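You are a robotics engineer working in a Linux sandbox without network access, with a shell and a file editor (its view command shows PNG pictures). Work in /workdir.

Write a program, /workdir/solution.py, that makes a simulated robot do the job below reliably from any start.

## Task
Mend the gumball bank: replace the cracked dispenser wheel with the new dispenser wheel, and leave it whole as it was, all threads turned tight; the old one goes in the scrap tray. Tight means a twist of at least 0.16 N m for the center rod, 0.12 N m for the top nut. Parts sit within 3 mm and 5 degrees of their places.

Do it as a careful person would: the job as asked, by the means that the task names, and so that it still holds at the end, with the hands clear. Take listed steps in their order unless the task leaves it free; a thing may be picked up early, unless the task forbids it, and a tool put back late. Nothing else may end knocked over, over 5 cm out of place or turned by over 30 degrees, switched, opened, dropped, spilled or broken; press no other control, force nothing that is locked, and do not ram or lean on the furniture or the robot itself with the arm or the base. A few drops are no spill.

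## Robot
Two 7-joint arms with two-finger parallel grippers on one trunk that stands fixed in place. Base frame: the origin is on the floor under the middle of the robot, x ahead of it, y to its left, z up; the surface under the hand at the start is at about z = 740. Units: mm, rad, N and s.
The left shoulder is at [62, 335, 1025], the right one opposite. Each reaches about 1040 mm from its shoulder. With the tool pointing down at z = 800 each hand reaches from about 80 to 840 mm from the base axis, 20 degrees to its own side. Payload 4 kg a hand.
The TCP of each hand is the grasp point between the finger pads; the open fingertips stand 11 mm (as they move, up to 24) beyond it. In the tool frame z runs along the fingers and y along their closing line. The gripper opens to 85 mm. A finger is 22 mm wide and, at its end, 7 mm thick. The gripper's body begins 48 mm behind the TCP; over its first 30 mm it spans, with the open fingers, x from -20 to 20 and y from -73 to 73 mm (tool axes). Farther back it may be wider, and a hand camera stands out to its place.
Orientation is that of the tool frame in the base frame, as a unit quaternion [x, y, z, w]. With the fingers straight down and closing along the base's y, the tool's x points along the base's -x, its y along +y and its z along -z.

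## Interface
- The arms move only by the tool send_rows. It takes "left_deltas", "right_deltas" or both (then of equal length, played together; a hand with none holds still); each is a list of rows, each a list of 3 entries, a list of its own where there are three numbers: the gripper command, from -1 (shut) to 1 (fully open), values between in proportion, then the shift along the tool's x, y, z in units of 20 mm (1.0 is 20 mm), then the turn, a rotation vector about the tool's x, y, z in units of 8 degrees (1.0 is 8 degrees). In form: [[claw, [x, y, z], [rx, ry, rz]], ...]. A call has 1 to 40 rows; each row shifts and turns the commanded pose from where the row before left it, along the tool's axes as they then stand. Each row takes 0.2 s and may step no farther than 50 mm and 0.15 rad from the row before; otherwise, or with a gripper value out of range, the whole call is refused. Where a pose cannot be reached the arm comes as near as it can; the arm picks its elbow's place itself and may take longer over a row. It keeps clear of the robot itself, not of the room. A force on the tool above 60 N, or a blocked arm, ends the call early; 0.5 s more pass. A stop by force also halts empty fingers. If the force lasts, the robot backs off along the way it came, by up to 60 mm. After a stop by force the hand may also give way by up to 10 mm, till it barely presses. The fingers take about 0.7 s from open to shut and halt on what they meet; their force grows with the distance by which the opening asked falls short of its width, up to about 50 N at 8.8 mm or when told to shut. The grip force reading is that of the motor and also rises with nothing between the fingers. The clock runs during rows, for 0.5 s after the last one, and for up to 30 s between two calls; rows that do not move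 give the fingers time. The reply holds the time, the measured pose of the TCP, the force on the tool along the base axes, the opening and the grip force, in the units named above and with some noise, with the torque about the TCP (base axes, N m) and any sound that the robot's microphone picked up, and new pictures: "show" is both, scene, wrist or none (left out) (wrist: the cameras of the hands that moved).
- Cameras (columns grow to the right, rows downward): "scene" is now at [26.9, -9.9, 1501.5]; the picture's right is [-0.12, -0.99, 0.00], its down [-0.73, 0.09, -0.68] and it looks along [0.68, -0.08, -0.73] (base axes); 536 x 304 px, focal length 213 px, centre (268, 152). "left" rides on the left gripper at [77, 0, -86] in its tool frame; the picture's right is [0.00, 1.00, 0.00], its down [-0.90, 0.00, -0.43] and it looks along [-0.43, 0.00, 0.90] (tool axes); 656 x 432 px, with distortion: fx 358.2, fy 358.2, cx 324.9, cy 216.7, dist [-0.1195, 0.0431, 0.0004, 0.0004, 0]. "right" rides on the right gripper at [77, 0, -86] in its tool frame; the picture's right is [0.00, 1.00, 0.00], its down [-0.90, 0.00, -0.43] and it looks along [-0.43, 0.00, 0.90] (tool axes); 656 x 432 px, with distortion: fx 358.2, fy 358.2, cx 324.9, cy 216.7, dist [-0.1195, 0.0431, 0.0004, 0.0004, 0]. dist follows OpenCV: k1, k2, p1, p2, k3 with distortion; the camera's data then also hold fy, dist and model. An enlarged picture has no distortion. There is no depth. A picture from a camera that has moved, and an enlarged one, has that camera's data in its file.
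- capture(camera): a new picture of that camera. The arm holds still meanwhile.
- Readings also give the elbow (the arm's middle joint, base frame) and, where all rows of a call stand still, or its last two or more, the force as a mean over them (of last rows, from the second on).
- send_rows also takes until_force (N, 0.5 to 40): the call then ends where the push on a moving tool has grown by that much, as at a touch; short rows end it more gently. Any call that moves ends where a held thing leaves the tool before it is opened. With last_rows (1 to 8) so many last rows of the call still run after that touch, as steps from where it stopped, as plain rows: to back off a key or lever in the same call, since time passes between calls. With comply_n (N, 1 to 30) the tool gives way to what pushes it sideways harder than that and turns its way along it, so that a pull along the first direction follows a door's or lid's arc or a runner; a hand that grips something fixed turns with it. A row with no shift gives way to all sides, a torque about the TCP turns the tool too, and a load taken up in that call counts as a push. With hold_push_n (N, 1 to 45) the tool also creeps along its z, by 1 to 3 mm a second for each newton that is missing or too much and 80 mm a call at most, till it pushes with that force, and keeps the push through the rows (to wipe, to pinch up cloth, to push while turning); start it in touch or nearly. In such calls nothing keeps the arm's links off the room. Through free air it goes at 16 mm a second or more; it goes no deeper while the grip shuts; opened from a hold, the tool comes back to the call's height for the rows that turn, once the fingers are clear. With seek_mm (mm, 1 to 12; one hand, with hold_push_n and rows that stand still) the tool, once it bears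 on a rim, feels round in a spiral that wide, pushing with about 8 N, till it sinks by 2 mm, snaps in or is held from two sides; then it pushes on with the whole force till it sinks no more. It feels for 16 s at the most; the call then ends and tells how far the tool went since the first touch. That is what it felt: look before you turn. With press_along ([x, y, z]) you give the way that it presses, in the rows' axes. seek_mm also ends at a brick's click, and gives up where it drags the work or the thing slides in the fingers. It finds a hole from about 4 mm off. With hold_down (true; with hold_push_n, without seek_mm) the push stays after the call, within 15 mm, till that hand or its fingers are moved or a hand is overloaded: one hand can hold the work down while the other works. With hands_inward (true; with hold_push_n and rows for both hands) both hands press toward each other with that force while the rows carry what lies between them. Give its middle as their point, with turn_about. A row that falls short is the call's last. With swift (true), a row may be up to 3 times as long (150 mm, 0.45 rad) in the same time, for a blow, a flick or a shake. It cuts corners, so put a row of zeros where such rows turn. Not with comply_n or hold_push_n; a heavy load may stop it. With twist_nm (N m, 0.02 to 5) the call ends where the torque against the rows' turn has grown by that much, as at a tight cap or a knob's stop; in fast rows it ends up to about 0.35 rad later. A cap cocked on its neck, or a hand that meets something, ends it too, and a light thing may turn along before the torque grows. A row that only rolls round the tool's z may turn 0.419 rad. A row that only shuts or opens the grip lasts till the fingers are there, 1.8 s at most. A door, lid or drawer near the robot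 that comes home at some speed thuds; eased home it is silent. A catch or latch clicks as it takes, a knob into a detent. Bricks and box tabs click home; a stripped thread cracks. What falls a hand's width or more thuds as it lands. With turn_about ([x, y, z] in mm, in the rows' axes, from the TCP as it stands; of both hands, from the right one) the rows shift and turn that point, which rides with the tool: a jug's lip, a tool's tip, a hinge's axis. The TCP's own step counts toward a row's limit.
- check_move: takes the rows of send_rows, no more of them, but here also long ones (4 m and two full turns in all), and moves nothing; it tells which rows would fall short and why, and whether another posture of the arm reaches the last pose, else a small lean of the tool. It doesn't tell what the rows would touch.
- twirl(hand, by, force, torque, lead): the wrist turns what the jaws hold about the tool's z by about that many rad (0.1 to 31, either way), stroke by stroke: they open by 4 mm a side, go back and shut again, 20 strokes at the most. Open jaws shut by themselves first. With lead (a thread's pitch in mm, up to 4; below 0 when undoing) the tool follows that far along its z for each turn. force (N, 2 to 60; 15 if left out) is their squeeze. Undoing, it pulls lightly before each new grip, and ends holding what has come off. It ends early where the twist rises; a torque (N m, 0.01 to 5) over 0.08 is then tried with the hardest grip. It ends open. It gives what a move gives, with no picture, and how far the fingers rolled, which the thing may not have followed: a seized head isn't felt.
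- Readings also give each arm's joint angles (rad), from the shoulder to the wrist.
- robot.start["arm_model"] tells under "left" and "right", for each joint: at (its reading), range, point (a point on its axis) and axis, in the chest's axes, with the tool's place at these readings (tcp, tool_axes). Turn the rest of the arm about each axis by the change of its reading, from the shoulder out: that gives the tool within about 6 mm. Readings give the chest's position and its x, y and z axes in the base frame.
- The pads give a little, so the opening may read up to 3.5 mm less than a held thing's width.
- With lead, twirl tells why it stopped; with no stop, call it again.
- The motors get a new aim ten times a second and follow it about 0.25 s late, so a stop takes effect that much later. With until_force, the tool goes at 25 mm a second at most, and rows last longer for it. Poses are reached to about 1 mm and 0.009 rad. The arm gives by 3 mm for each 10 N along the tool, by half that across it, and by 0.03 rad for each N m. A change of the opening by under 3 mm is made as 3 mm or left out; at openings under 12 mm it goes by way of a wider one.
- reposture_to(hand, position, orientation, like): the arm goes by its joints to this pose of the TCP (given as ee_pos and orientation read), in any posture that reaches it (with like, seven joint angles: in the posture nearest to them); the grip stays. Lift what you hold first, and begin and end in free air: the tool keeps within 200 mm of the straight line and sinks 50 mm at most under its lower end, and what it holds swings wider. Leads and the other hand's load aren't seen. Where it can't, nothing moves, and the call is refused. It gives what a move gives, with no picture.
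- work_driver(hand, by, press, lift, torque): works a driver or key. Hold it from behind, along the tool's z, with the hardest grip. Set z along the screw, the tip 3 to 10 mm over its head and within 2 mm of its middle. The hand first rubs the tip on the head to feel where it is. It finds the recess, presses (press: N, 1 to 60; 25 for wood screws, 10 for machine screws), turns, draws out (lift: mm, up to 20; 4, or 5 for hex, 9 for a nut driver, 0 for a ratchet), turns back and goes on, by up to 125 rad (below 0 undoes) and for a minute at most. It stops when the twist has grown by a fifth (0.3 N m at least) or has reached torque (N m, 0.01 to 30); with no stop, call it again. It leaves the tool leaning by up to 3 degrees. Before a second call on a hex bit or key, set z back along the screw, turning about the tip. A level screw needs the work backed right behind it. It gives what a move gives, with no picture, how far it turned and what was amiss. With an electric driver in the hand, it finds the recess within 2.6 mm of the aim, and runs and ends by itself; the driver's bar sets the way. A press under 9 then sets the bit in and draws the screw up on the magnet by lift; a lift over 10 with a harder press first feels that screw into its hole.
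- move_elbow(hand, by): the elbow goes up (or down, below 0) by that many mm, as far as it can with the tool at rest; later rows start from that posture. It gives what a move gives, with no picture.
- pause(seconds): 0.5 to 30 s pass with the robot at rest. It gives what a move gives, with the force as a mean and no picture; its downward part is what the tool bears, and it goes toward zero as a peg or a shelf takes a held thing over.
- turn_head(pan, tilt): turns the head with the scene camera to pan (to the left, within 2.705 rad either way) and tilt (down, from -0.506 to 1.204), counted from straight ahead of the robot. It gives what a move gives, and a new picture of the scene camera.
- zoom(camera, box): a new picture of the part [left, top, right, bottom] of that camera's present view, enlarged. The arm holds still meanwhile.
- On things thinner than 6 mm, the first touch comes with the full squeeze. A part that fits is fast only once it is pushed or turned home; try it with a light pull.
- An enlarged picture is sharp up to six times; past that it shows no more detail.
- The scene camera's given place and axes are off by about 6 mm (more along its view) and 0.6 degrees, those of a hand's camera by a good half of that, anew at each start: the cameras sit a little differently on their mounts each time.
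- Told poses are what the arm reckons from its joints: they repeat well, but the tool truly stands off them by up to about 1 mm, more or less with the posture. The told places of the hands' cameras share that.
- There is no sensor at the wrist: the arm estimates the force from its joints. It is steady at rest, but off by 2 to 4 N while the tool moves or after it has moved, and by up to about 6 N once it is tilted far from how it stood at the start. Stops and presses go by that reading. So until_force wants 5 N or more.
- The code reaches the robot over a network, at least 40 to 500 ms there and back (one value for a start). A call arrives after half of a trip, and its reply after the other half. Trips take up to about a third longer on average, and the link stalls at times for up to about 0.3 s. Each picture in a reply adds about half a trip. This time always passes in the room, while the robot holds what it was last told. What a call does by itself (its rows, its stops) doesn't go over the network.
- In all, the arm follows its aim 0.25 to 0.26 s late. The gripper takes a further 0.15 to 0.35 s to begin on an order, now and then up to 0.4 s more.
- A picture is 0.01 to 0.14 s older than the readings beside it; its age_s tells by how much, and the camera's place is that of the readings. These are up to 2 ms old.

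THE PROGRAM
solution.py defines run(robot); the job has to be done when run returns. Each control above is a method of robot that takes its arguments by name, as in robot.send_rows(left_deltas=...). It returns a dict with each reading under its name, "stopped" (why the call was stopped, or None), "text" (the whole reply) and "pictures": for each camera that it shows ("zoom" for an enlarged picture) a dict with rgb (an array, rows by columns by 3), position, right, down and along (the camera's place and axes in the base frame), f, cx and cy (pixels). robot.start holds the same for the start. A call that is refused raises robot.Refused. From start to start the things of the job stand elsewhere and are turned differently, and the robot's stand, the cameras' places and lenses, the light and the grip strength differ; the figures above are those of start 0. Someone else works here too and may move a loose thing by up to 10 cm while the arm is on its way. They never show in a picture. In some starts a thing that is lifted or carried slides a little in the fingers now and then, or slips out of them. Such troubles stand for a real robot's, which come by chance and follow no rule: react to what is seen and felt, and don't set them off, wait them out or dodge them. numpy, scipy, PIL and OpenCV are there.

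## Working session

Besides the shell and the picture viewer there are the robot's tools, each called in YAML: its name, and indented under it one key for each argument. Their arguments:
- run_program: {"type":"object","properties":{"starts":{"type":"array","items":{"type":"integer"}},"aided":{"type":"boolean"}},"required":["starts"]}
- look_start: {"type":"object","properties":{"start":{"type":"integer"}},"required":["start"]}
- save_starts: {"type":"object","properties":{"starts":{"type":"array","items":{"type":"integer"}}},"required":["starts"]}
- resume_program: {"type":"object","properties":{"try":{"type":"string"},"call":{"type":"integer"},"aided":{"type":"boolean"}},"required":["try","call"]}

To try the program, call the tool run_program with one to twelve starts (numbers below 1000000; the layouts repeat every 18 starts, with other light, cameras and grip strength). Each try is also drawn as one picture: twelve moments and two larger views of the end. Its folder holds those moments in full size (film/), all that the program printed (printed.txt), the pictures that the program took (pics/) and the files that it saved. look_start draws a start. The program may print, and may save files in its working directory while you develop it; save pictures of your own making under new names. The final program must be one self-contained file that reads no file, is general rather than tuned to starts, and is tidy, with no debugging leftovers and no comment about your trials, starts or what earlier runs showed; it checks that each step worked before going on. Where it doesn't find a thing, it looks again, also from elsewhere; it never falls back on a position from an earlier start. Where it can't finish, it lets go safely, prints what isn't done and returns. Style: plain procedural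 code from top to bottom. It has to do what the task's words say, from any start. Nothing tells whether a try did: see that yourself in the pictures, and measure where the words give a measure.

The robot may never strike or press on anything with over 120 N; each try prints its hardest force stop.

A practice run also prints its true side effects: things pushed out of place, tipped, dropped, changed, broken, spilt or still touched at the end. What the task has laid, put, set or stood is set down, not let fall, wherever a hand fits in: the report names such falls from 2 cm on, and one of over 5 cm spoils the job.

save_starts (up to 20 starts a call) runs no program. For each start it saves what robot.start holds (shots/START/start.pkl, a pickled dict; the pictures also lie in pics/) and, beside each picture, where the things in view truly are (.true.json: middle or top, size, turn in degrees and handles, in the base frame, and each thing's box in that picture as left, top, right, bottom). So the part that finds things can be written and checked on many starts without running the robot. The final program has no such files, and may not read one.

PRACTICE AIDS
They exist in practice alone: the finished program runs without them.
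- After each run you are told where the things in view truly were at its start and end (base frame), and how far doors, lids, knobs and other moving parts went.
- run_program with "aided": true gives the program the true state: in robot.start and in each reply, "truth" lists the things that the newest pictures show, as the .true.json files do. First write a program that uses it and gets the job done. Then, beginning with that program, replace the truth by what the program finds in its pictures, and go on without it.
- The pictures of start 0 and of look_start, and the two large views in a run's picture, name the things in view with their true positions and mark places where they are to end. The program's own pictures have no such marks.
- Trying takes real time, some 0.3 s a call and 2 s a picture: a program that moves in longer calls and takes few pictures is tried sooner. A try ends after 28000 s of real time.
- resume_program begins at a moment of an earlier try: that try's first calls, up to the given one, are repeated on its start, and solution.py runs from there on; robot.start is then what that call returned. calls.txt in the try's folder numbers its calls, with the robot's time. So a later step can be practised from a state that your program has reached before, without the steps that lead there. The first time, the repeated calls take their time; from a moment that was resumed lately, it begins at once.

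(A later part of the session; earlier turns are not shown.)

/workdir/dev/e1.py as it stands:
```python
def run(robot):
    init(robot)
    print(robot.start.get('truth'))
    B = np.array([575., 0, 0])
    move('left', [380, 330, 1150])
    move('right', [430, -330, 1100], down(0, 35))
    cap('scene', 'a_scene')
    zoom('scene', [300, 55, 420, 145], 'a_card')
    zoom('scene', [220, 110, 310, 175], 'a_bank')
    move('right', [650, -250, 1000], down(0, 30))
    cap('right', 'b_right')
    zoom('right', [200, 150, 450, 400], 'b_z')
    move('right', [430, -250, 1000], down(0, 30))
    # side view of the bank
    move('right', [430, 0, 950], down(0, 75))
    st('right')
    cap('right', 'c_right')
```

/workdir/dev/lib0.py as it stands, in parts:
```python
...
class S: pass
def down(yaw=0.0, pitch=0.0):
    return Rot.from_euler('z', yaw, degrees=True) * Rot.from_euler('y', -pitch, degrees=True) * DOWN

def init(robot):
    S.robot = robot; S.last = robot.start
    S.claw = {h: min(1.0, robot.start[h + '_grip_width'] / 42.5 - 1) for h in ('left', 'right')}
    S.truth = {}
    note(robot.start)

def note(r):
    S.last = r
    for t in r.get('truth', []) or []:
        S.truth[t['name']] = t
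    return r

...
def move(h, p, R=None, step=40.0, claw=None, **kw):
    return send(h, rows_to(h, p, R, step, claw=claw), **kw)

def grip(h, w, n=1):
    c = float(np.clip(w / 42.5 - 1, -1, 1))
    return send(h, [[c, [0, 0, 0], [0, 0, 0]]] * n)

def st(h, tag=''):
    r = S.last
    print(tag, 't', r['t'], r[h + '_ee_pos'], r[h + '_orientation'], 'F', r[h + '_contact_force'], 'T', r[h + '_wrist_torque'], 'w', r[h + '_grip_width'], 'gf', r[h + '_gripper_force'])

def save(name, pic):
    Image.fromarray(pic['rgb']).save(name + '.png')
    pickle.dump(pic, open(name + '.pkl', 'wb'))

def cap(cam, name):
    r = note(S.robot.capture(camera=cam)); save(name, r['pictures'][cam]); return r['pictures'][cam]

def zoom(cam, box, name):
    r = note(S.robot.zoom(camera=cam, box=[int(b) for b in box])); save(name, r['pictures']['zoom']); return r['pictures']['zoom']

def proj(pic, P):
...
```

run_program:
  starts: [1]
  aided: true

```text
start 1: the program crashed; ended at 5 s after 5 calls; force stops 0; side effects: none; picture: runs/002_start1/film.png
truly, at the start (base frame, mm): new dispenser wheel middle [586.0, -240.0, 750.0], turned -37.0 degrees; baffle cone middle [575.0, 0.0, 849.0], turned -90.0 degrees; stirrer star middle [575.0, 0.0, 863.0], turned -90.0 degrees; clear globe middle [575.0, 0.0, 884.0], turned -90.0 degrees; neck collar middle [575.0, 0.0, 937.0], turned -90.0 degrees; domed lid middle [575.0, 0.0, 949.0], turned -90.0 degrees; center rod middle [575.0, 0.0, 918.0], turned -90.0 degrees; top nut middle [575.0, 0.0, 967.0], turned -90.0 degrees; cracked dispenser wheel middle [575.0, 0.0, 832.0], turned -90.0 degrees; scrap top [539.0, 226.0, 744.0], turned -119.0 degrees; scrap tray middle [539.0, 226.0, 755.0], turned -119.0 degrees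; gumball bank stand middle [574.0, 0.0, 810.0], turned -90.0 degrees
truly, at the end (base frame, mm): new dispenser wheel middle [586.0, -240.0, 750.0], turned -37.0 degrees; baffle cone middle [575.0, 0.0, 849.0], turned -90.0 degrees; stirrer star middle [575.0, 0.0, 863.0], turned -90.0 degrees; clear globe middle [575.0, 0.0, 884.0], turned -90.0 degrees; neck collar middle [575.0, 0.0, 937.0], turned -90.0 degrees; domed lid middle [575.0, 0.0, 949.0], turned -90.0 degrees; center rod middle [575.0, 0.0, 918.0], turned -90.0 degrees; top nut middle [575.0, 0.0, 967.0], turned -90.0 degrees; cracked dispenser wheel middle [575.0, 0.0, 832.0], turned -90.0 degrees; scrap top [539.0, 226.0, 744.0], turned -119.0 degrees; scrap tray middle [539.0, 226.0, 755.0], turned -119.0 degrees
[{'name': 'new dispenser wheel', 'centre': [586.0, -240.0, 750.0], 'size': [77.0, 77.0, 20.0], 'yaw': -37.0, 'tilt': 0, 'foot_top_z': [740.0, 760.0]}, {'name': 'baffle cone', 'centre': [575.0, 0.0, 849.0], 'size': [52.0, 52.0, 15.0], 'yaw': -90.0, 'tilt': 0, 'foot_top_z': [842.0, 857.0]}, {'name': 'stirrer star', 'centre': [575.0, 0.0, 863.0], 'size': [54.0, 54.0, 12.0], 'yaw': -90.0, 'tilt': 0, 'foot_top_z': [857.0, 868.0]}, {'name': 'clear globe', 'centre': [575.0, 0.0, 884.0], 'size': [106.0, 103.0, 102.0], 'yaw': -90.0, 'tilt': 0, 'foot_top_z': [833.0, 935.0]}, {'name': 'neck collar', 'centre': [575.0, 0.0, 937.0], 'size': [55.0, 55.0, 16.0], 'yaw': -90.0, 'tilt': 0, 'foot_top_z': [929.0, 945.0]}, {'name': 'domed lid', 'centre': [575.0, 0.0, 949.0], 'size': [53.0, 53.0, 20.0], 'yaw': -90.0, 'tilt': 0, 'foot_top_z': [939.0, 959.0]}, {'name': 'center rod', 'centre': [575.0, 0.0, 918.0], 'size': [26.0, 26.0, 98.0], 'yaw': -90.0, 'tilt': 0, 'foot_top_z': [870.0, 967.0]}, {'name': 'top nut',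 'centre': [575.0, 0.0, 967.0], 'size': [26.0, 26.0, 17.0], 'yaw': -90.0, 'tilt': 0, 'foot_top_z': [959.0, 976.0]}, {'name': 'cracked dispenser wheel', 'centre': [575.0, 0.0, 832.0], 'size': [77.0, 77.0, 20.0], 'yaw': -90.0, 'tilt': 0, 'foot_top_z': [822.0, 842.0]}, {'name': 'scrap', 'top': [539.0, 226.0, 744.0], 'size': [134.0, 124.0], 'yaw': -119.0}, {'name': 'scrap tray', 'centre': [539.0, 226.0, 755.0], 'size': [140.0, 130.0, 30.0], 'yaw': -119.0, 'tilt': 0, 'foot_top_z': [740.0, 770.0]}, {'name': 'gumball bank stand', 'centre': [574.0, 0.0, 810.0], 'size': [150.0, 151.0, 140.0], 'yaw': -90.0, 'tilt': 0, 'foot_top_z': [740.0, 880.0]}]
Traceback (most recent call last):
  File "solution.py", line 84, in run
    move('right', [650, -250, 1000], down(0, 30))
    ~~~~^^^^^^^^^^^^^^^^^^^^^^^^^^^^^^^^^^^^^^^^^
  File "solution.py", line 47, in move
    return send(h, rows_to(h, p, R, step, claw=claw), **kw)
                   ~~~~~~~^^^^^^^^^^^^^^^^^^^^^^^^^^
  File "solution.py", line 27, in rows_to
    p0, R0 = start or pose(h)
                      ~~~~^^^
  File "solution.py", line 24, in pose
    return np.array(S.last[h + '_ee_pos']), Rot.from_quat(S.last[h + '_orientation'])
                    ~~~~~~^^^^^^^^^^^^^^^
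KeyError: 'right_ee_pos'
```

```bash
cd /workdir && python3 - <<'EOF'
s=open('dev/lib0.py').read()
s=s.replace("    S.last = r\n    for t","    S.last = {**S.last, **r}\n    for t")
open('dev/lib0.py','w').write(s)
EOF
sed -i "/print(robot.start.get('truth'))/d" dev/e1.py; cat dev/lib0.py dev/e1.py > solution.py; ls -R runs
```

```text
runs:
002_start1

runs/002_start1:
a_bank.pkl
a_bank.png
a_card.pkl
a_card.png
a_scene.pkl
a_scene.png
calls.txt
film
film.png
pics
printed.txt
solution.py

runs/002_start1/film:
00_0s.png
01_0s.png
02_0s.png
03_5s.png
04_5s.png
05_5s.png
06_5s.png
07_5s.png
08_5s.png
09_5s.png
10_5s.png
11_5s.png

runs/002_start1/pics:
000_left.json
000_left.png
000_right.json
000_right.png
000_scene.json
000_scene.png
003_scene.json
003_scene.png
004_zoom.json
004_zoom.png
005_zoom.json
005_zoom.png
```

run_program:
  starts: [1]
  aided: true

```text
start 1: the program ran to its end; ended at 14 s after 11 calls; force stops 0; side effects: none; picture: runs/003_start1/film.png
truly, at the start (base frame, mm): new dispenser wheel middle [586.0, -240.0, 750.0], turned -37.0 degrees; baffle cone middle [575.0, 0.0, 849.0], turned -90.0 degrees; stirrer star middle [575.0, 0.0, 863.0], turned -90.0 degrees; clear globe middle [575.0, 0.0, 884.0], turned -90.0 degrees; neck collar middle [575.0, 0.0, 937.0], turned -90.0 degrees; domed lid middle [575.0, 0.0, 949.0], turned -90.0 degrees; center rod middle [575.0, 0.0, 918.0], turned -90.0 degrees; top nut middle [575.0, 0.0, 967.0], turned -90.0 degrees; cracked dispenser wheel middle [575.0, 0.0, 832.0], turned -90.0 degrees; scrap top [539.0, 226.0, 744.0], turned -119.0 degrees; scrap tray middle [539.0, 226.0, 755.0], turned -119.0 degrees; gumball bank stand middle [574.0, 0.0, 810.0],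 turned -90.0 degrees
truly, at the end (base frame, mm): new dispenser wheel middle [586.0, -240.0, 750.0], turned -37.0 degrees; baffle cone middle [575.0, 0.0, 849.0], turned -90.0 degrees; stirrer star middle [575.0, 0.0, 863.0], turned -90.0 degrees; clear globe middle [575.0, 0.0, 884.0], turned -90.0 degrees; neck collar middle [575.0, 0.0, 937.0], turned -90.0 degrees; domed lid middle [575.0, 0.0, 949.0], turned -90.0 degrees; center rod middle [575.0, 0.0, 918.0], turned -90.0 degrees; top nut middle [575.0, 0.0, 967.0], turned -90.0 degrees; cracked dispenser wheel middle [575.0, 0.0, 832.0], turned -90.0 degrees; scrap top [539.0, 226.0, 744.0], turned -119.0 degrees; gumball bank stand middle [574.0, 0.0, 810.0], turned -90.0 degrees; scrap tray middle [539.0, 226.0, 755.0], turned -119.0 degrees
 t 13.9 [431.4, -0.4, 950.1] [0.002, 0.793, -0.002, 0.609] F [-1.6, -3.4, -0.6] T [-0.22, -0.17, 0.23] w 85.2 gf 0.0
```

View /workdir/runs/003_start1/a_card.png

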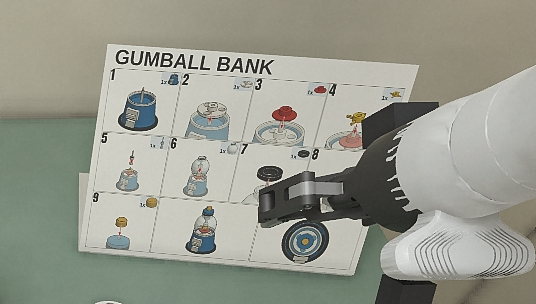

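View /workdir/runs/003_start1/b_right.png

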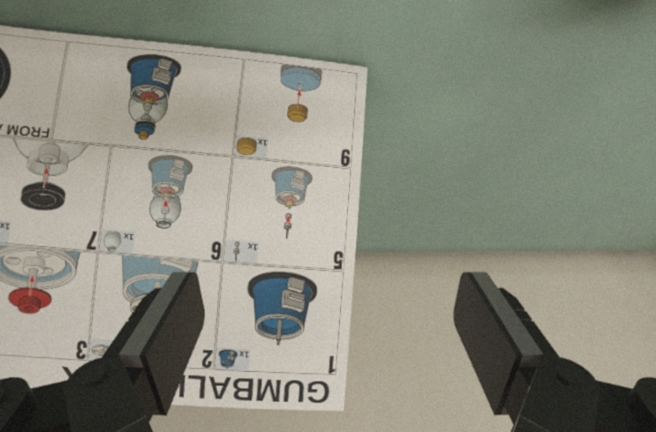

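View /workdir/runs/003_start1/c_right.png

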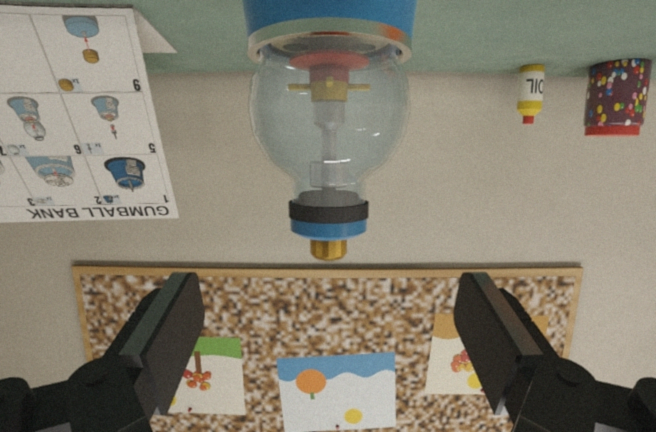

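View /workdir/runs/003_start1/film.png

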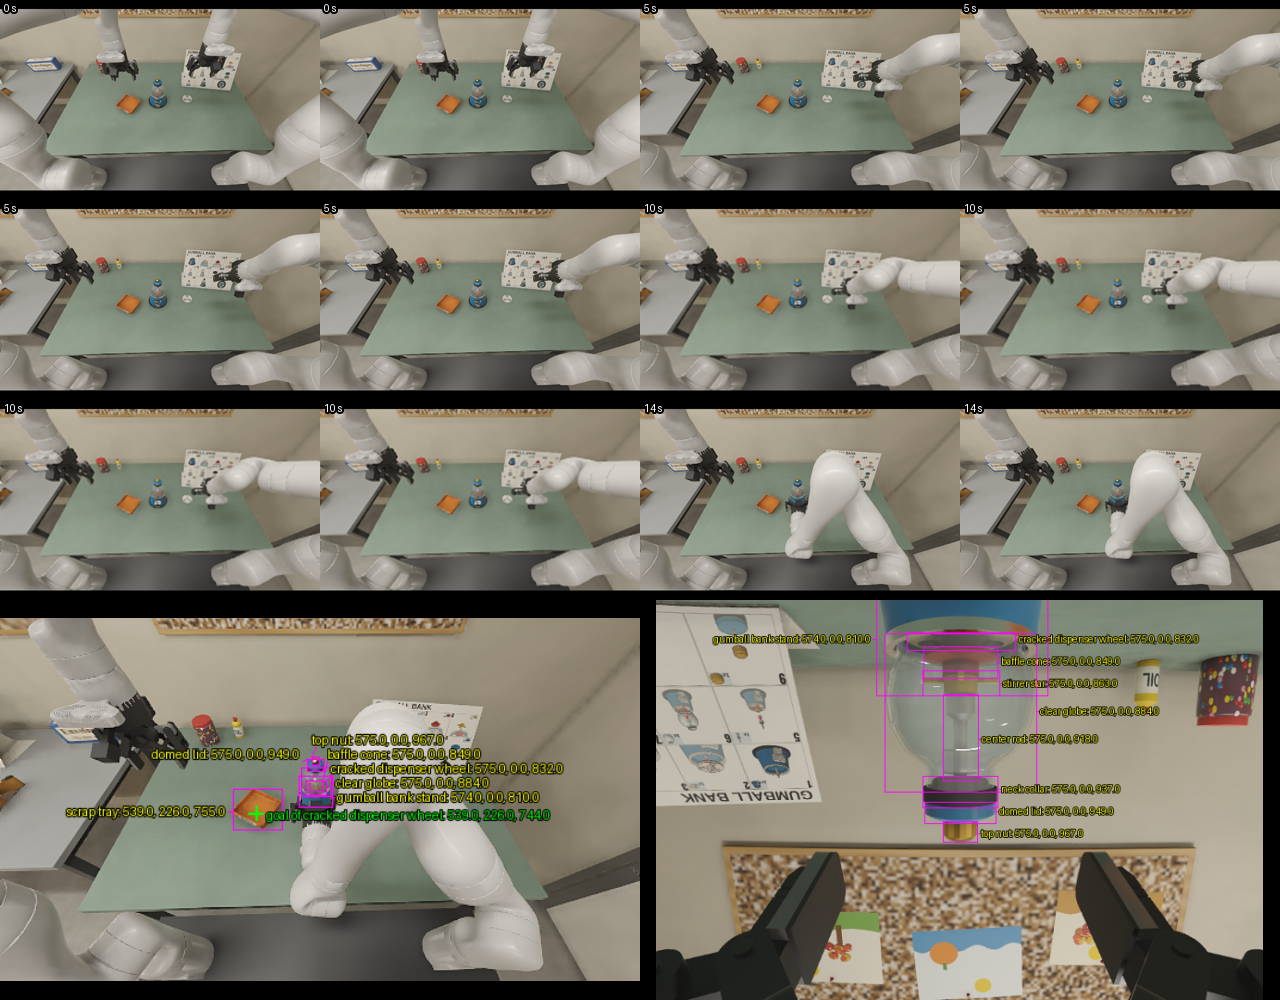

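```bash
cd /workdir && cat > dev/e2.py <<'EOF'
def zp(cam, pic, P, half, name):
    u = proj(pic, P)[0]
    w = half; h = half * 432 / 656
    return zoom(cam, [u[0]-w, u[1]-h, u[0]+w, u[1]+h], name)

def run(robot):
    init(robot)
    move('left', [380, 330, 1150])
    move('right', [640, -400, 1000], down(0, 25))
    cap('right', 'b_right')
    for j in range(3):
        for i in range(3):
            zoom('right', [130+i*140, 20+j*120, 130+i*140+200, 20+j*120+132], f'card_{j}{i}')
    move('right', [430, -250, 1050], down(0, 30))
    move('right', [470, 0, 980], down(0, 65))
    p = cap('right', 'c_right')
    for z in (960, 920, 880, 850):
        zp('right', p, [575, 0, z], 90, f'side_{z}')
    move('right', [470, 0, 1060], down(0, 30))
    move('right', [575, 0, 1030], down(0, 0))
    p = cap('right', 'd_right')
    zp('right', p, [575, 0, 960], 100, f'top_960')
    zp('right', p, [575, 0, 850], 100, f'top_850')
    move('right', [586, -240, 1030], down(0, 0))
    move('right', [586, -240, 800], down(0, 0))
    p = cap('right', 'e_right')
    zp('right', p, [586, -240, 750], 130, f'wheel')
EOF
cat dev/lib0.py dev/e2.py > solution.py
cat > dev/mont.py <<'EOF'
import sys
from PIL import Image
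out, cols = sys.argv[1], int(sys.argv[2]); fs = sys.argv[3:]
rot = 0
if fs[0] == '-r': rot = 180; fs = fs[1:]
ims = [Image.open(f).convert('RGB').rotate(rot) for f in fs]
w = max(i.size[0] for i in ims); h = max(i.size[1] for i in ims)
M = Image.new('RGB', (w*cols, h*((len(ims)+cols-1)//cols)))
for i, im in enumerate(ims): M.paste(im, ((i % cols)*w, (i//cols)*h))
M.save(out)
EOF
```

```text
(no output)
```

run_program:
  starts: [1]

```text
start 1: the program crashed; ended at 18 s after 19 calls; force stops 0; side effects: none; picture: runs/004_start1/film.png
truly, at the start (base frame, mm): new dispenser wheel middle [586.0, -240.0, 750.0], turned -37.0 degrees; baffle cone middle [575.0, 0.0, 849.0], turned -90.0 degrees; stirrer star middle [575.0, 0.0, 863.0], turned -90.0 degrees; clear globe middle [575.0, 0.0, 884.0], turned -90.0 degrees; neck collar middle [575.0, 0.0, 937.0], turned -90.0 degrees; domed lid middle [575.0, 0.0, 949.0], turned -90.0 degrees; center rod middle [575.0, 0.0, 918.0], turned -90.0 degrees; top nut middle [575.0, 0.0, 967.0], turned -90.0 degrees; cracked dispenser wheel middle [575.0, 0.0, 832.0], turned -90.0 degrees; scrap top [539.0, 226.0, 744.0], turned -119.0 degrees; scrap tray middle [539.0, 226.0, 755.0], turned -119.0 degrees; gumball bank stand middle [574.0, 0.0, 810.0], turned -90.0 degrees
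truly, at the end (base frame, mm): new dispenser wheel middle [586.0, -240.0, 750.0], turned -37.0 degrees; baffle cone middle [575.0, 0.0, 849.0], turned -90.0 degrees; stirrer star middle [575.0, 0.0, 863.0], turned -90.0 degrees; clear globe middle [575.0, 0.0, 884.0], turned -90.0 degrees; neck collar middle [575.0, 0.0, 937.0], turned -90.0 degrees; domed lid middle [575.0, 0.0, 949.0], turned -90.0 degrees; center rod middle [575.0, 0.0, 918.0], turned -90.0 degrees; top nut middle [575.0, 0.0, 967.0], turned -90.0 degrees; cracked dispenser wheel middle [575.0, 0.0, 832.0], turned -90.0 degrees; scrap top [539.0, 226.0, 744.0], turned -119.0 degrees; gumball bank stand middle [574.0, 0.0, 810.0], turned -90.0 degrees; scrap tray middle [539.0, 226.0, 755.0], turned -119.0 degrees
Traceback (most recent call last):
  File "solution.py", line 92, in run
    zp('right', p, [575, 0, z], 90, f'side_{z}')
    ~~^^^^^^^^^^^^^^^^^^^^^^^^^^^^^^^^^^^^^^^^^^
  File "solution.py", line 78, in zp
    return zoom(cam, [u[0]-w, u[1]-h, u[0]+w, u[1]+h], name)
  File "solution.py", line 65, in zoom
    r = note(S.robot.zoom(camera=cam, box=[int(b) for b in box])); save(name, r['pictures']['zoom']); return r['pictures']['zoom']
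             ~~~~~~~~~~~~^^^^^^^^^^^^^^^^^^^^^^^^^^^^^^^^^^^^^^^
Refused: -1 is not a number from 0 to 432
```

```bash
cd /workdir/runs/004_start1; python3 ../../dev/mont.py ../../pics/m.png 3 -r card_22.png card_21.png card_20.png card_12.png card_11.png card_10.png card_02.png card_01.png card_00.png; python3 ../../dev/mont.py ../../pics/m2.png 2 -r b_right.png c_right.png side_960.png side_920.png side_880.png
```

```text
(no output)
```

View /workdir/pics/m.png

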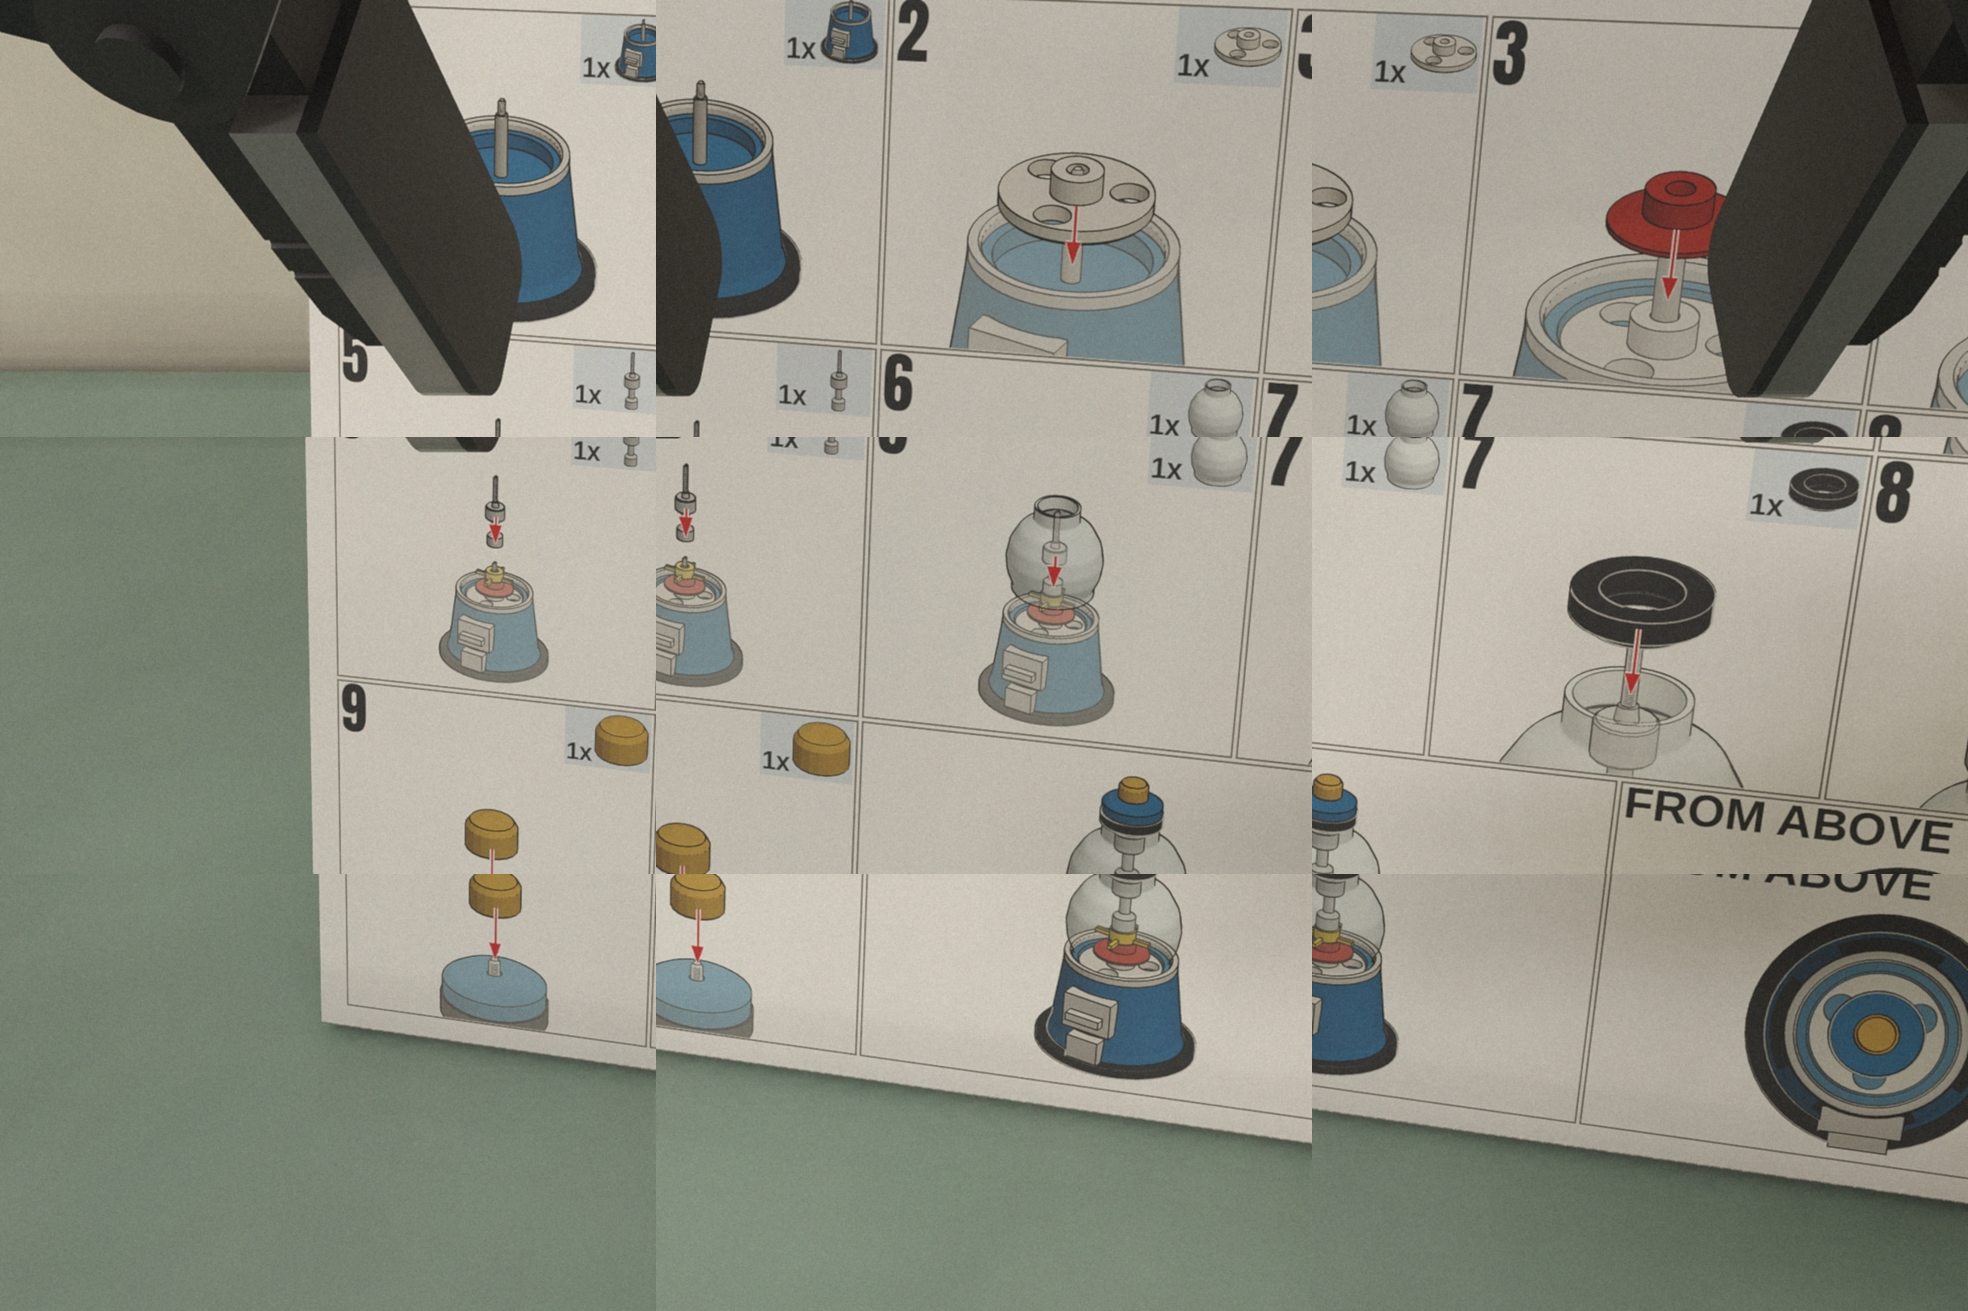

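View /workdir/pics/m2.png

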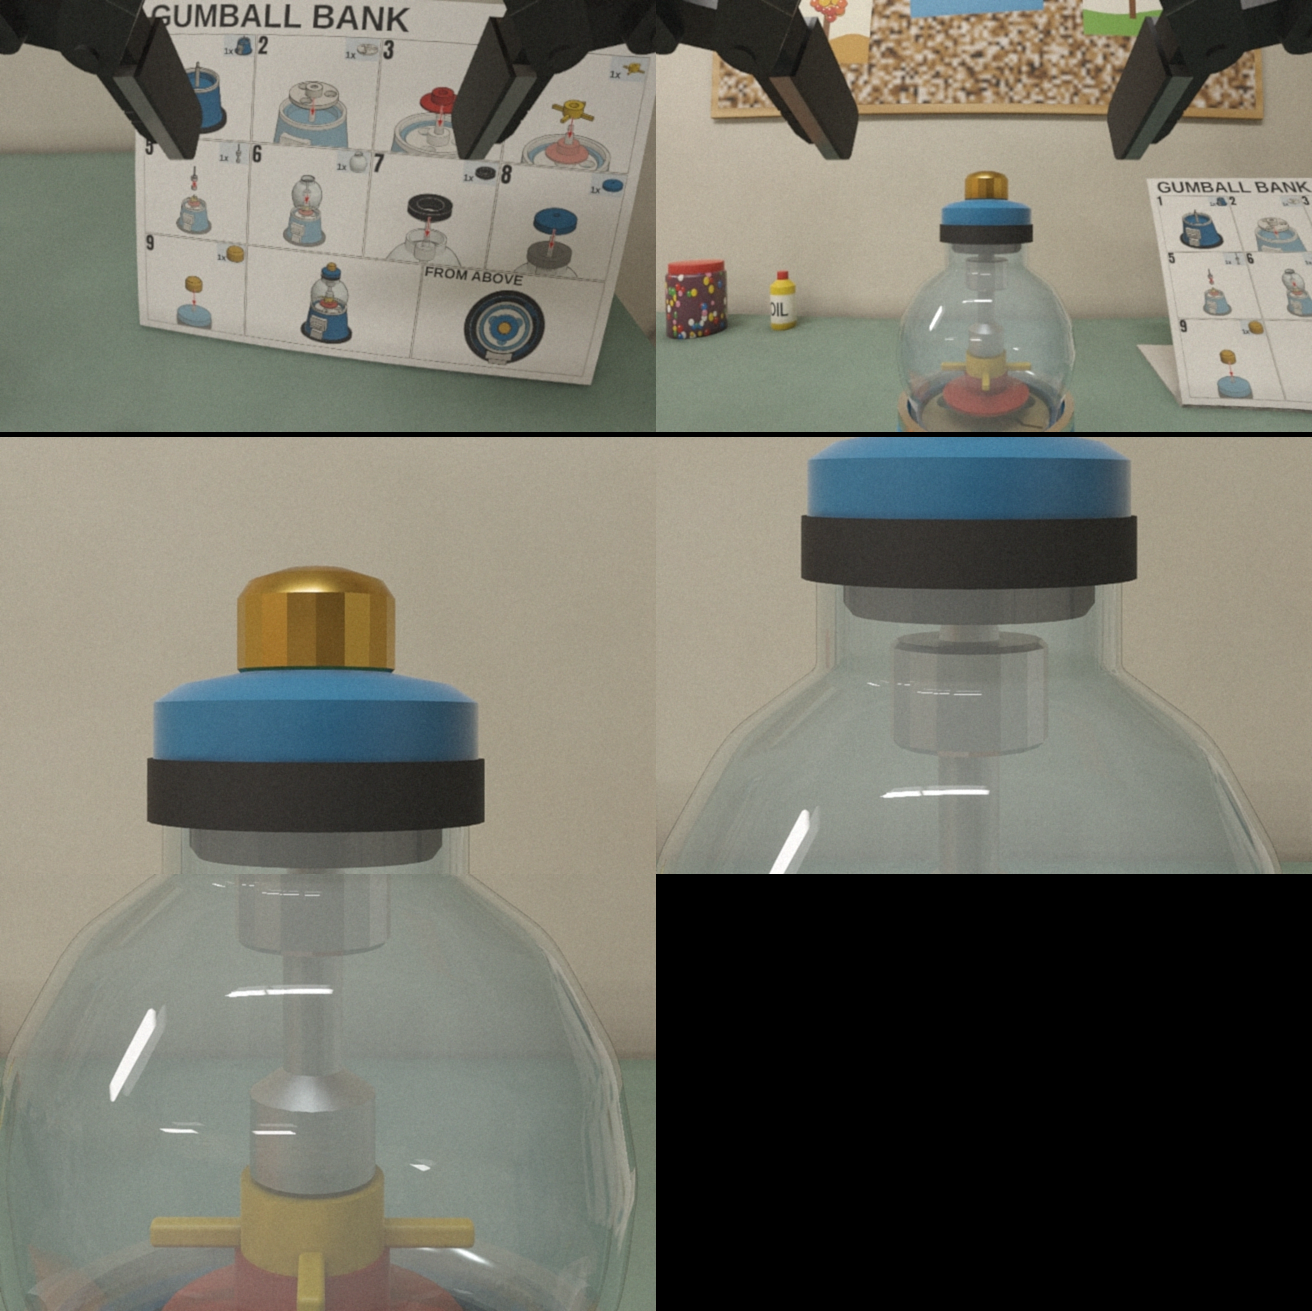

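```bash
cd /workdir && cat >> dev/lib0.py <<'EOF'

def zp(cam, pic, P, half, name):
    u = proj(pic, P)[0]
    w = half; h = half * 432 / 656
    u = np.clip(u, [w, h], [656 - w, 432 - h])
    return zoom(cam, [u[0]-w, u[1]-h, u[0]+w, u[1]+h], name)

def tr(*names):
    for n in names:
        t = S.truth.get(n)
        print('    truth', n, t and (t['centre'], t['yaw'], t['tilt'], t['foot_top_z']))
EOF
cat > dev/e3.py <<'EOF'
def run(robot):
    init(robot)
    h = 'right'
    move('left', [380, 330, 1150])
    move(h, [450, -200, 1050], down(-90))
    move(h, [450, -200, 790], down(-90))
    for w in (0, 26, 55, 85):
        grip(h, w)
        move(h, [450, -200, 770], down(-90)); st(h, f'w{w}')
        move(h, [450, -200, 745], down(-90), step=1, until_force=6); st(h, 'touch'); 
        note(robot.pause(seconds=0.5)); st(h, 'pause')
        move(h, [450, -200, 790], down(-90))
        cap(h, f'fing{w}')
    move(h, [450, -200, 1030], down(-90))
    move(h, [575, 0, 1030], down(-90))
    p = cap(h, 'top'); zp(h, p, [575, 0, 960], 100, 'top_z')
    grip(h, 45)
    move(h, [575, 0, 985], down(-90)); st(h, 'at nut')
    p = cap(h, 'nut0'); zp(h, p, [575, 0, 970], 100, 'nut0_z')
    grip(h, 20); st(h, 'gripped')
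    for i in range(3):
        r = note(robot.twirl(hand=h, by=-6.28, force=30, lead=-1.0)); print(r['text']);
        cap(h, f'tw{i}'); tr('top nut', 'gumball bank stand', 'domed lid')
EOF
cat dev/lib0.py dev/e3.py > solution.py
```

```text
(no output)
```

run_program:
  starts: [1]
  aided: true

```text
start 1: the program ran to its end; ended at 172 s after 42 calls; force stops 0; side effects: none; picture: runs/005_start1/film.png
truly, at the start (base frame, mm): new dispenser wheel middle [586.0, -240.0, 750.0], turned -37.0 degrees; baffle cone middle [575.0, 0.0, 849.0], turned -90.0 degrees; stirrer star middle [575.0, 0.0, 863.0], turned -90.0 degrees; clear globe middle [575.0, 0.0, 884.0], turned -90.0 degrees; neck collar middle [575.0, 0.0, 937.0], turned -90.0 degrees; domed lid middle [575.0, 0.0, 949.0], turned -90.0 degrees; center rod middle [575.0, 0.0, 918.0], turned -90.0 degrees; top nut middle [575.0, 0.0, 967.0], turned -90.0 degrees; cracked dispenser wheel middle [575.0, 0.0, 832.0], turned -90.0 degrees; scrap top [539.0, 226.0, 744.0], turned -119.0 degrees; scrap tray middle [539.0, 226.0, 755.0], turned -119.0 degrees; gumball bank stand middle [574.0, 0.0, 810.0], turned -90.0 degrees
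truly, at the end (base frame, mm): new dispenser wheel middle [586.0, -240.0, 750.0], turned -37.0 degrees; baffle cone middle [575.0, 0.0, 849.0], turned -90.0 degrees; stirrer star middle [575.0, 0.0, 863.0], turned -90.0 degrees; clear globe middle [575.0, 0.0, 884.0], turned -90.0 degrees; neck collar middle [575.0, 0.0, 937.0], turned -90.0 degrees; domed lid middle [575.0, 0.0, 949.0], turned -90.0 degrees; center rod middle [575.0, 0.0, 918.0], turned -90.0 degrees; top nut middle [575.0, 0.0, 970.0], turned -90.0 degrees; cracked dispenser wheel middle [575.0, 0.0, 832.0], turned -90.0 degrees; scrap top [539.0, 226.0, 744.0], turned -119.0 degrees; gumball bank stand middle [575.0, 0.0, 810.0], turned -90.0 degrees; scrap tray middle [539.0, 226.0, 755.0], turned -119.0 degrees
], [0.0, 1.0, 0.0], [0.0, 0.0, 1.0]]
head pan, tilt: [-0.033, 0.915]
fingers rolled: -6.283
strokes: 4
    truth top nut ([575.0, 0.0, 968.0], -90.0, 0, [960.0, 977.0])
    truth gumball bank stand ([574.0, 0.0, 810.0], -90.0, 0, [740.0, 880.0])
    truth domed lid ([575.0, 0.0, 949.0], -90.0, 0, [939.0, 959.0])
t: 131.1
left_ee_pos: [379.8, 330.1, 1150.0]
left_orientation: [0.001, 1.0, 0.001, 0.002]
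left_contact_force: [-0.9, 0.4, -1.2]
left_mean force: [-0.87, 0.41, -1.18]
left_wrist_torque: [-0.03, 0.01, -0.06]
left_grip_width: 85.2
left_gripper_force: 0.0
left_joint angles: [-1.117, 0.096, -1.215, 1.491, 0.093, 1.614, 3.051]
left_elbow: [67.0, 365.0, 1444.0]
right_ee_pos: [574.8, -0.1, 987.8]
right_orientation: [0.706, 0.708, -0.005, 0.004]
right_contact_force: [-2.0, -0.5, 0.0]
right_mean force: [-2.07, -0.59, -0.07]
right_wrist_torque: [0.1, -0.18, 0.17]
right_grip_width: 38.8
right_gripper_force: 0.0
right_joint angles: [0.463, 0.817, -0.297, 0.836, 0.223, 1.522, 0.892]
right_elbow: [335.8, -199.0, 1314.1]
chest position: [0.1, -0.1, 1024.9]
chest axes: [[1.0, 0.0, 0.0], [0.0, 1.0, 0.0], [0.0, 0.0, 1.0]]
head pan, tilt: [-0.033, 0.915]
fingers rolled: -6.283
strokes: 4
    truth top nut ([575.0, 0.0, 969.0], -90.0, 0, [961.0, 978.0])
    truth gumball bank stand ([574.0, 0.0, 810.0], -90.0, 0, [740.0, 880.0])
    truth domed lid ([575.0, 0.0, 949.0], -90.0, 0, [939.0, 959.0])
t: 172.2
left_ee_pos: [379.8, 330.1, 1150.0]
left_orientation: [0.001, 1.0, 0.001, 0.002]
left_contact_force: [-0.7, -0.3, -1.1]
left_mean force: [-0.73, -0.29, -1.14]
left_wrist_torque: [0.08, 0.01, 0.04]
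left_grip_width: 85.2
left_gripper_force: 0.0
left_joint angles: [-1.115, 0.096, -1.213, 1.491, 0.093, 1.614, 3.051]
left_elbow: [67.0, 365.0, 1444.0]
right_ee_pos: [574.6, -0.5, 989.4]
right_orientation: [0.706, 0.708, -0.004, 0.009]
right_contact_force: [-1.6, -0.9, -0.5]
right_mean force: [-1.48, -0.94, -0.48]
right_wrist_torque: [0.34, -0.35, 0.04]
right_grip_width: 38.8
right_gripper_force: 0.1
right_joint angles: [0.475, 0.806, -0.269, 0.845, 0.209, 1.513, 0.897]
right_elbow: [332.0, -197.0, 1317.0]
chest position: [0.1, -0.1, 1024.9]
chest axes: [[1.0, 0.0, 0.0], [0.0, 1.0, 0.0], [0.0, 0.0, 1.0]]
head pan, tilt: [-0.033, 0.915]
fingers rolled: -6.283
strokes: 4
    truth top nut ([575.0, 0.0, 970.0], -90.0, 0, [962.0, 979.0])
    truth gumball bank stand ([575.0, 0.0, 810.0], -90.0, 0, [740.0, 880.0])
    truth domed lid ([575.0, 0.0, 949.0], -90.0, 0, [939.0, 959.0])
```

```bash
cd /workdir/runs/005_start1; grep -E "^(w[0-9]|touch|pause|at nut|gripped|   stopped)" printed.txt; cut -c1-150 calls.txt | tail -15; python3 ../../dev/mont.py ../../pics/m.png 3 fing0.png fing26.png fing85.png top.png top_z.png nut0.png nut0_z.png tw0.png tw2.png
```

```text
w0 t 10.5 [450.1, -199.7, 769.7] [0.707, 0.707, 0.001, -0.001] F [-0.7, -1.9, -2.8] T [0.4, -0.2, 0.0] w 0.0 gf 32.7
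   stopped: stopped in row 8 (right hand): the force on the tool changed by as much as was asked; the commanded pose now lies on the row's line, as far along as the tool got
touch t 12.7 [450.3, -200.0, 763.9] [0.706, 0.708, 0.001, 0.0] F [-1.2, -2.8, 1.0] T [0.5, -0.22, 0.14] w 0.0 gf 32.1
pause t 13.8 [450.4, -200.0, 763.9] [0.707, 0.707, 0.002, -0.001] F [-1.1, -2.9, 0.7] T [0.48, -0.2, 0.14] w 0.0 gf 32.3
w26 t 17.0 [450.8, -200.0, 769.4] [0.707, 0.707, -0.004, -0.001] F [0.1, -1.4, 0.7] T [0.29, -0.12, 0.16] w 26.0 gf 0.0
   stopped: stopped in row 11 (right hand): the force on the tool changed by as much as was asked; the commanded pose now lies on the row's line, as far along as the tool got
touch t 19.7 [450.4, -200.0, 764.0] [0.707, 0.707, -0.001, -0.002] F [-1.6, -1.4, 0.0] T [0.26, -0.3, 0.05] w 26.0 gf 0.1
pause t 20.8 [450.5, -200.0, 764.0] [0.707, 0.707, -0.001, -0.002] F [-1.6, -1.4, 0.0] T [0.27, -0.31, 0.05] w 26.0 gf 0.2
w55 t 23.8 [450.1, -200.7, 770.3] [0.707, 0.707, -0.001, -0.002] F [-1.5, -0.2, -0.2] T [0.1, -0.19, 0.07] w 54.8 gf 0.0
   stopped: stopped in row 15 (right hand): the force on the tool changed by as much as was asked; the commanded pose now lies on the row's line, as far along as the tool got
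touch t 27.3 [449.8, -200.6, 760.0] [0.707, 0.707, 0.0, -0.001] F [-1.7, -0.3, 1.1] T [0.15, -0.32, 0.1] w 54.8 gf 0.0
pause t 28.3 [449.9, -200.6, 760.0] [0.707, 0.707, 0.0, -0.001] F [-1.5, -0.3, 0.8] T [0.14, -0.31, 0.1] w 54.8 gf 0.0
w85 t 31.5 [449.6, -200.8, 769.8] [0.707, 0.707, 0.001, 0.0] F [-1.8, -2.1, 1.8] T [0.46, -0.21, -0.03] w 84.8 gf 0.1
   stopped: stopped in row 22 (right hand): the force on the tool changed by as much as was asked; the commanded pose now lies on the row's line, as far along as the tool got
touch t 36.6 [450.4, -200.7, 751.2] [0.707, 0.707, 0.001, 0.0] F [0.6, -0.3, 3.1] T [0.19, 0.06, 0.17] w 85.2 gf 1.1
pause t 37.7 [450.4, -200.7, 751.3] [0.707, 0.707, 0.001, 0.0] F [0.3, -0.3, 2.8] T [0.2, 0.05, 0.17] w 85.2 gf 0.3
at nut t 45.5 [575.5, -0.8, 985.2] [0.707, 0.707, 0.0, 0.001] F [-1.2, -0.7, 0.8] T [0.2, -0.19, 0.11] w 44.8 gf 0.1
gripped t 47.9 [574.6, -0.6, 985.4] [0.707, 0.708, -0.001, 0.001] F [-0.9, -0.4, 0.4] T [0.18, -0.22, 0.09] w 26.0 gf 23.1
28 40.7 s send_rows
29 42.5 s send_rows
30 42.6 s capture
31 42.9 s zoom
32 44.5 s send_rows
33 45.5 s send_rows
34 45.5 s capture
35 45.8 s zoom
36 47.9 s send_rows
37 88.6 s twirl
38 88.7 s capture
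39 131.1 s twirl
40 131.1 s capture
41 172.2 s twirl
42 172.3 s capture
```

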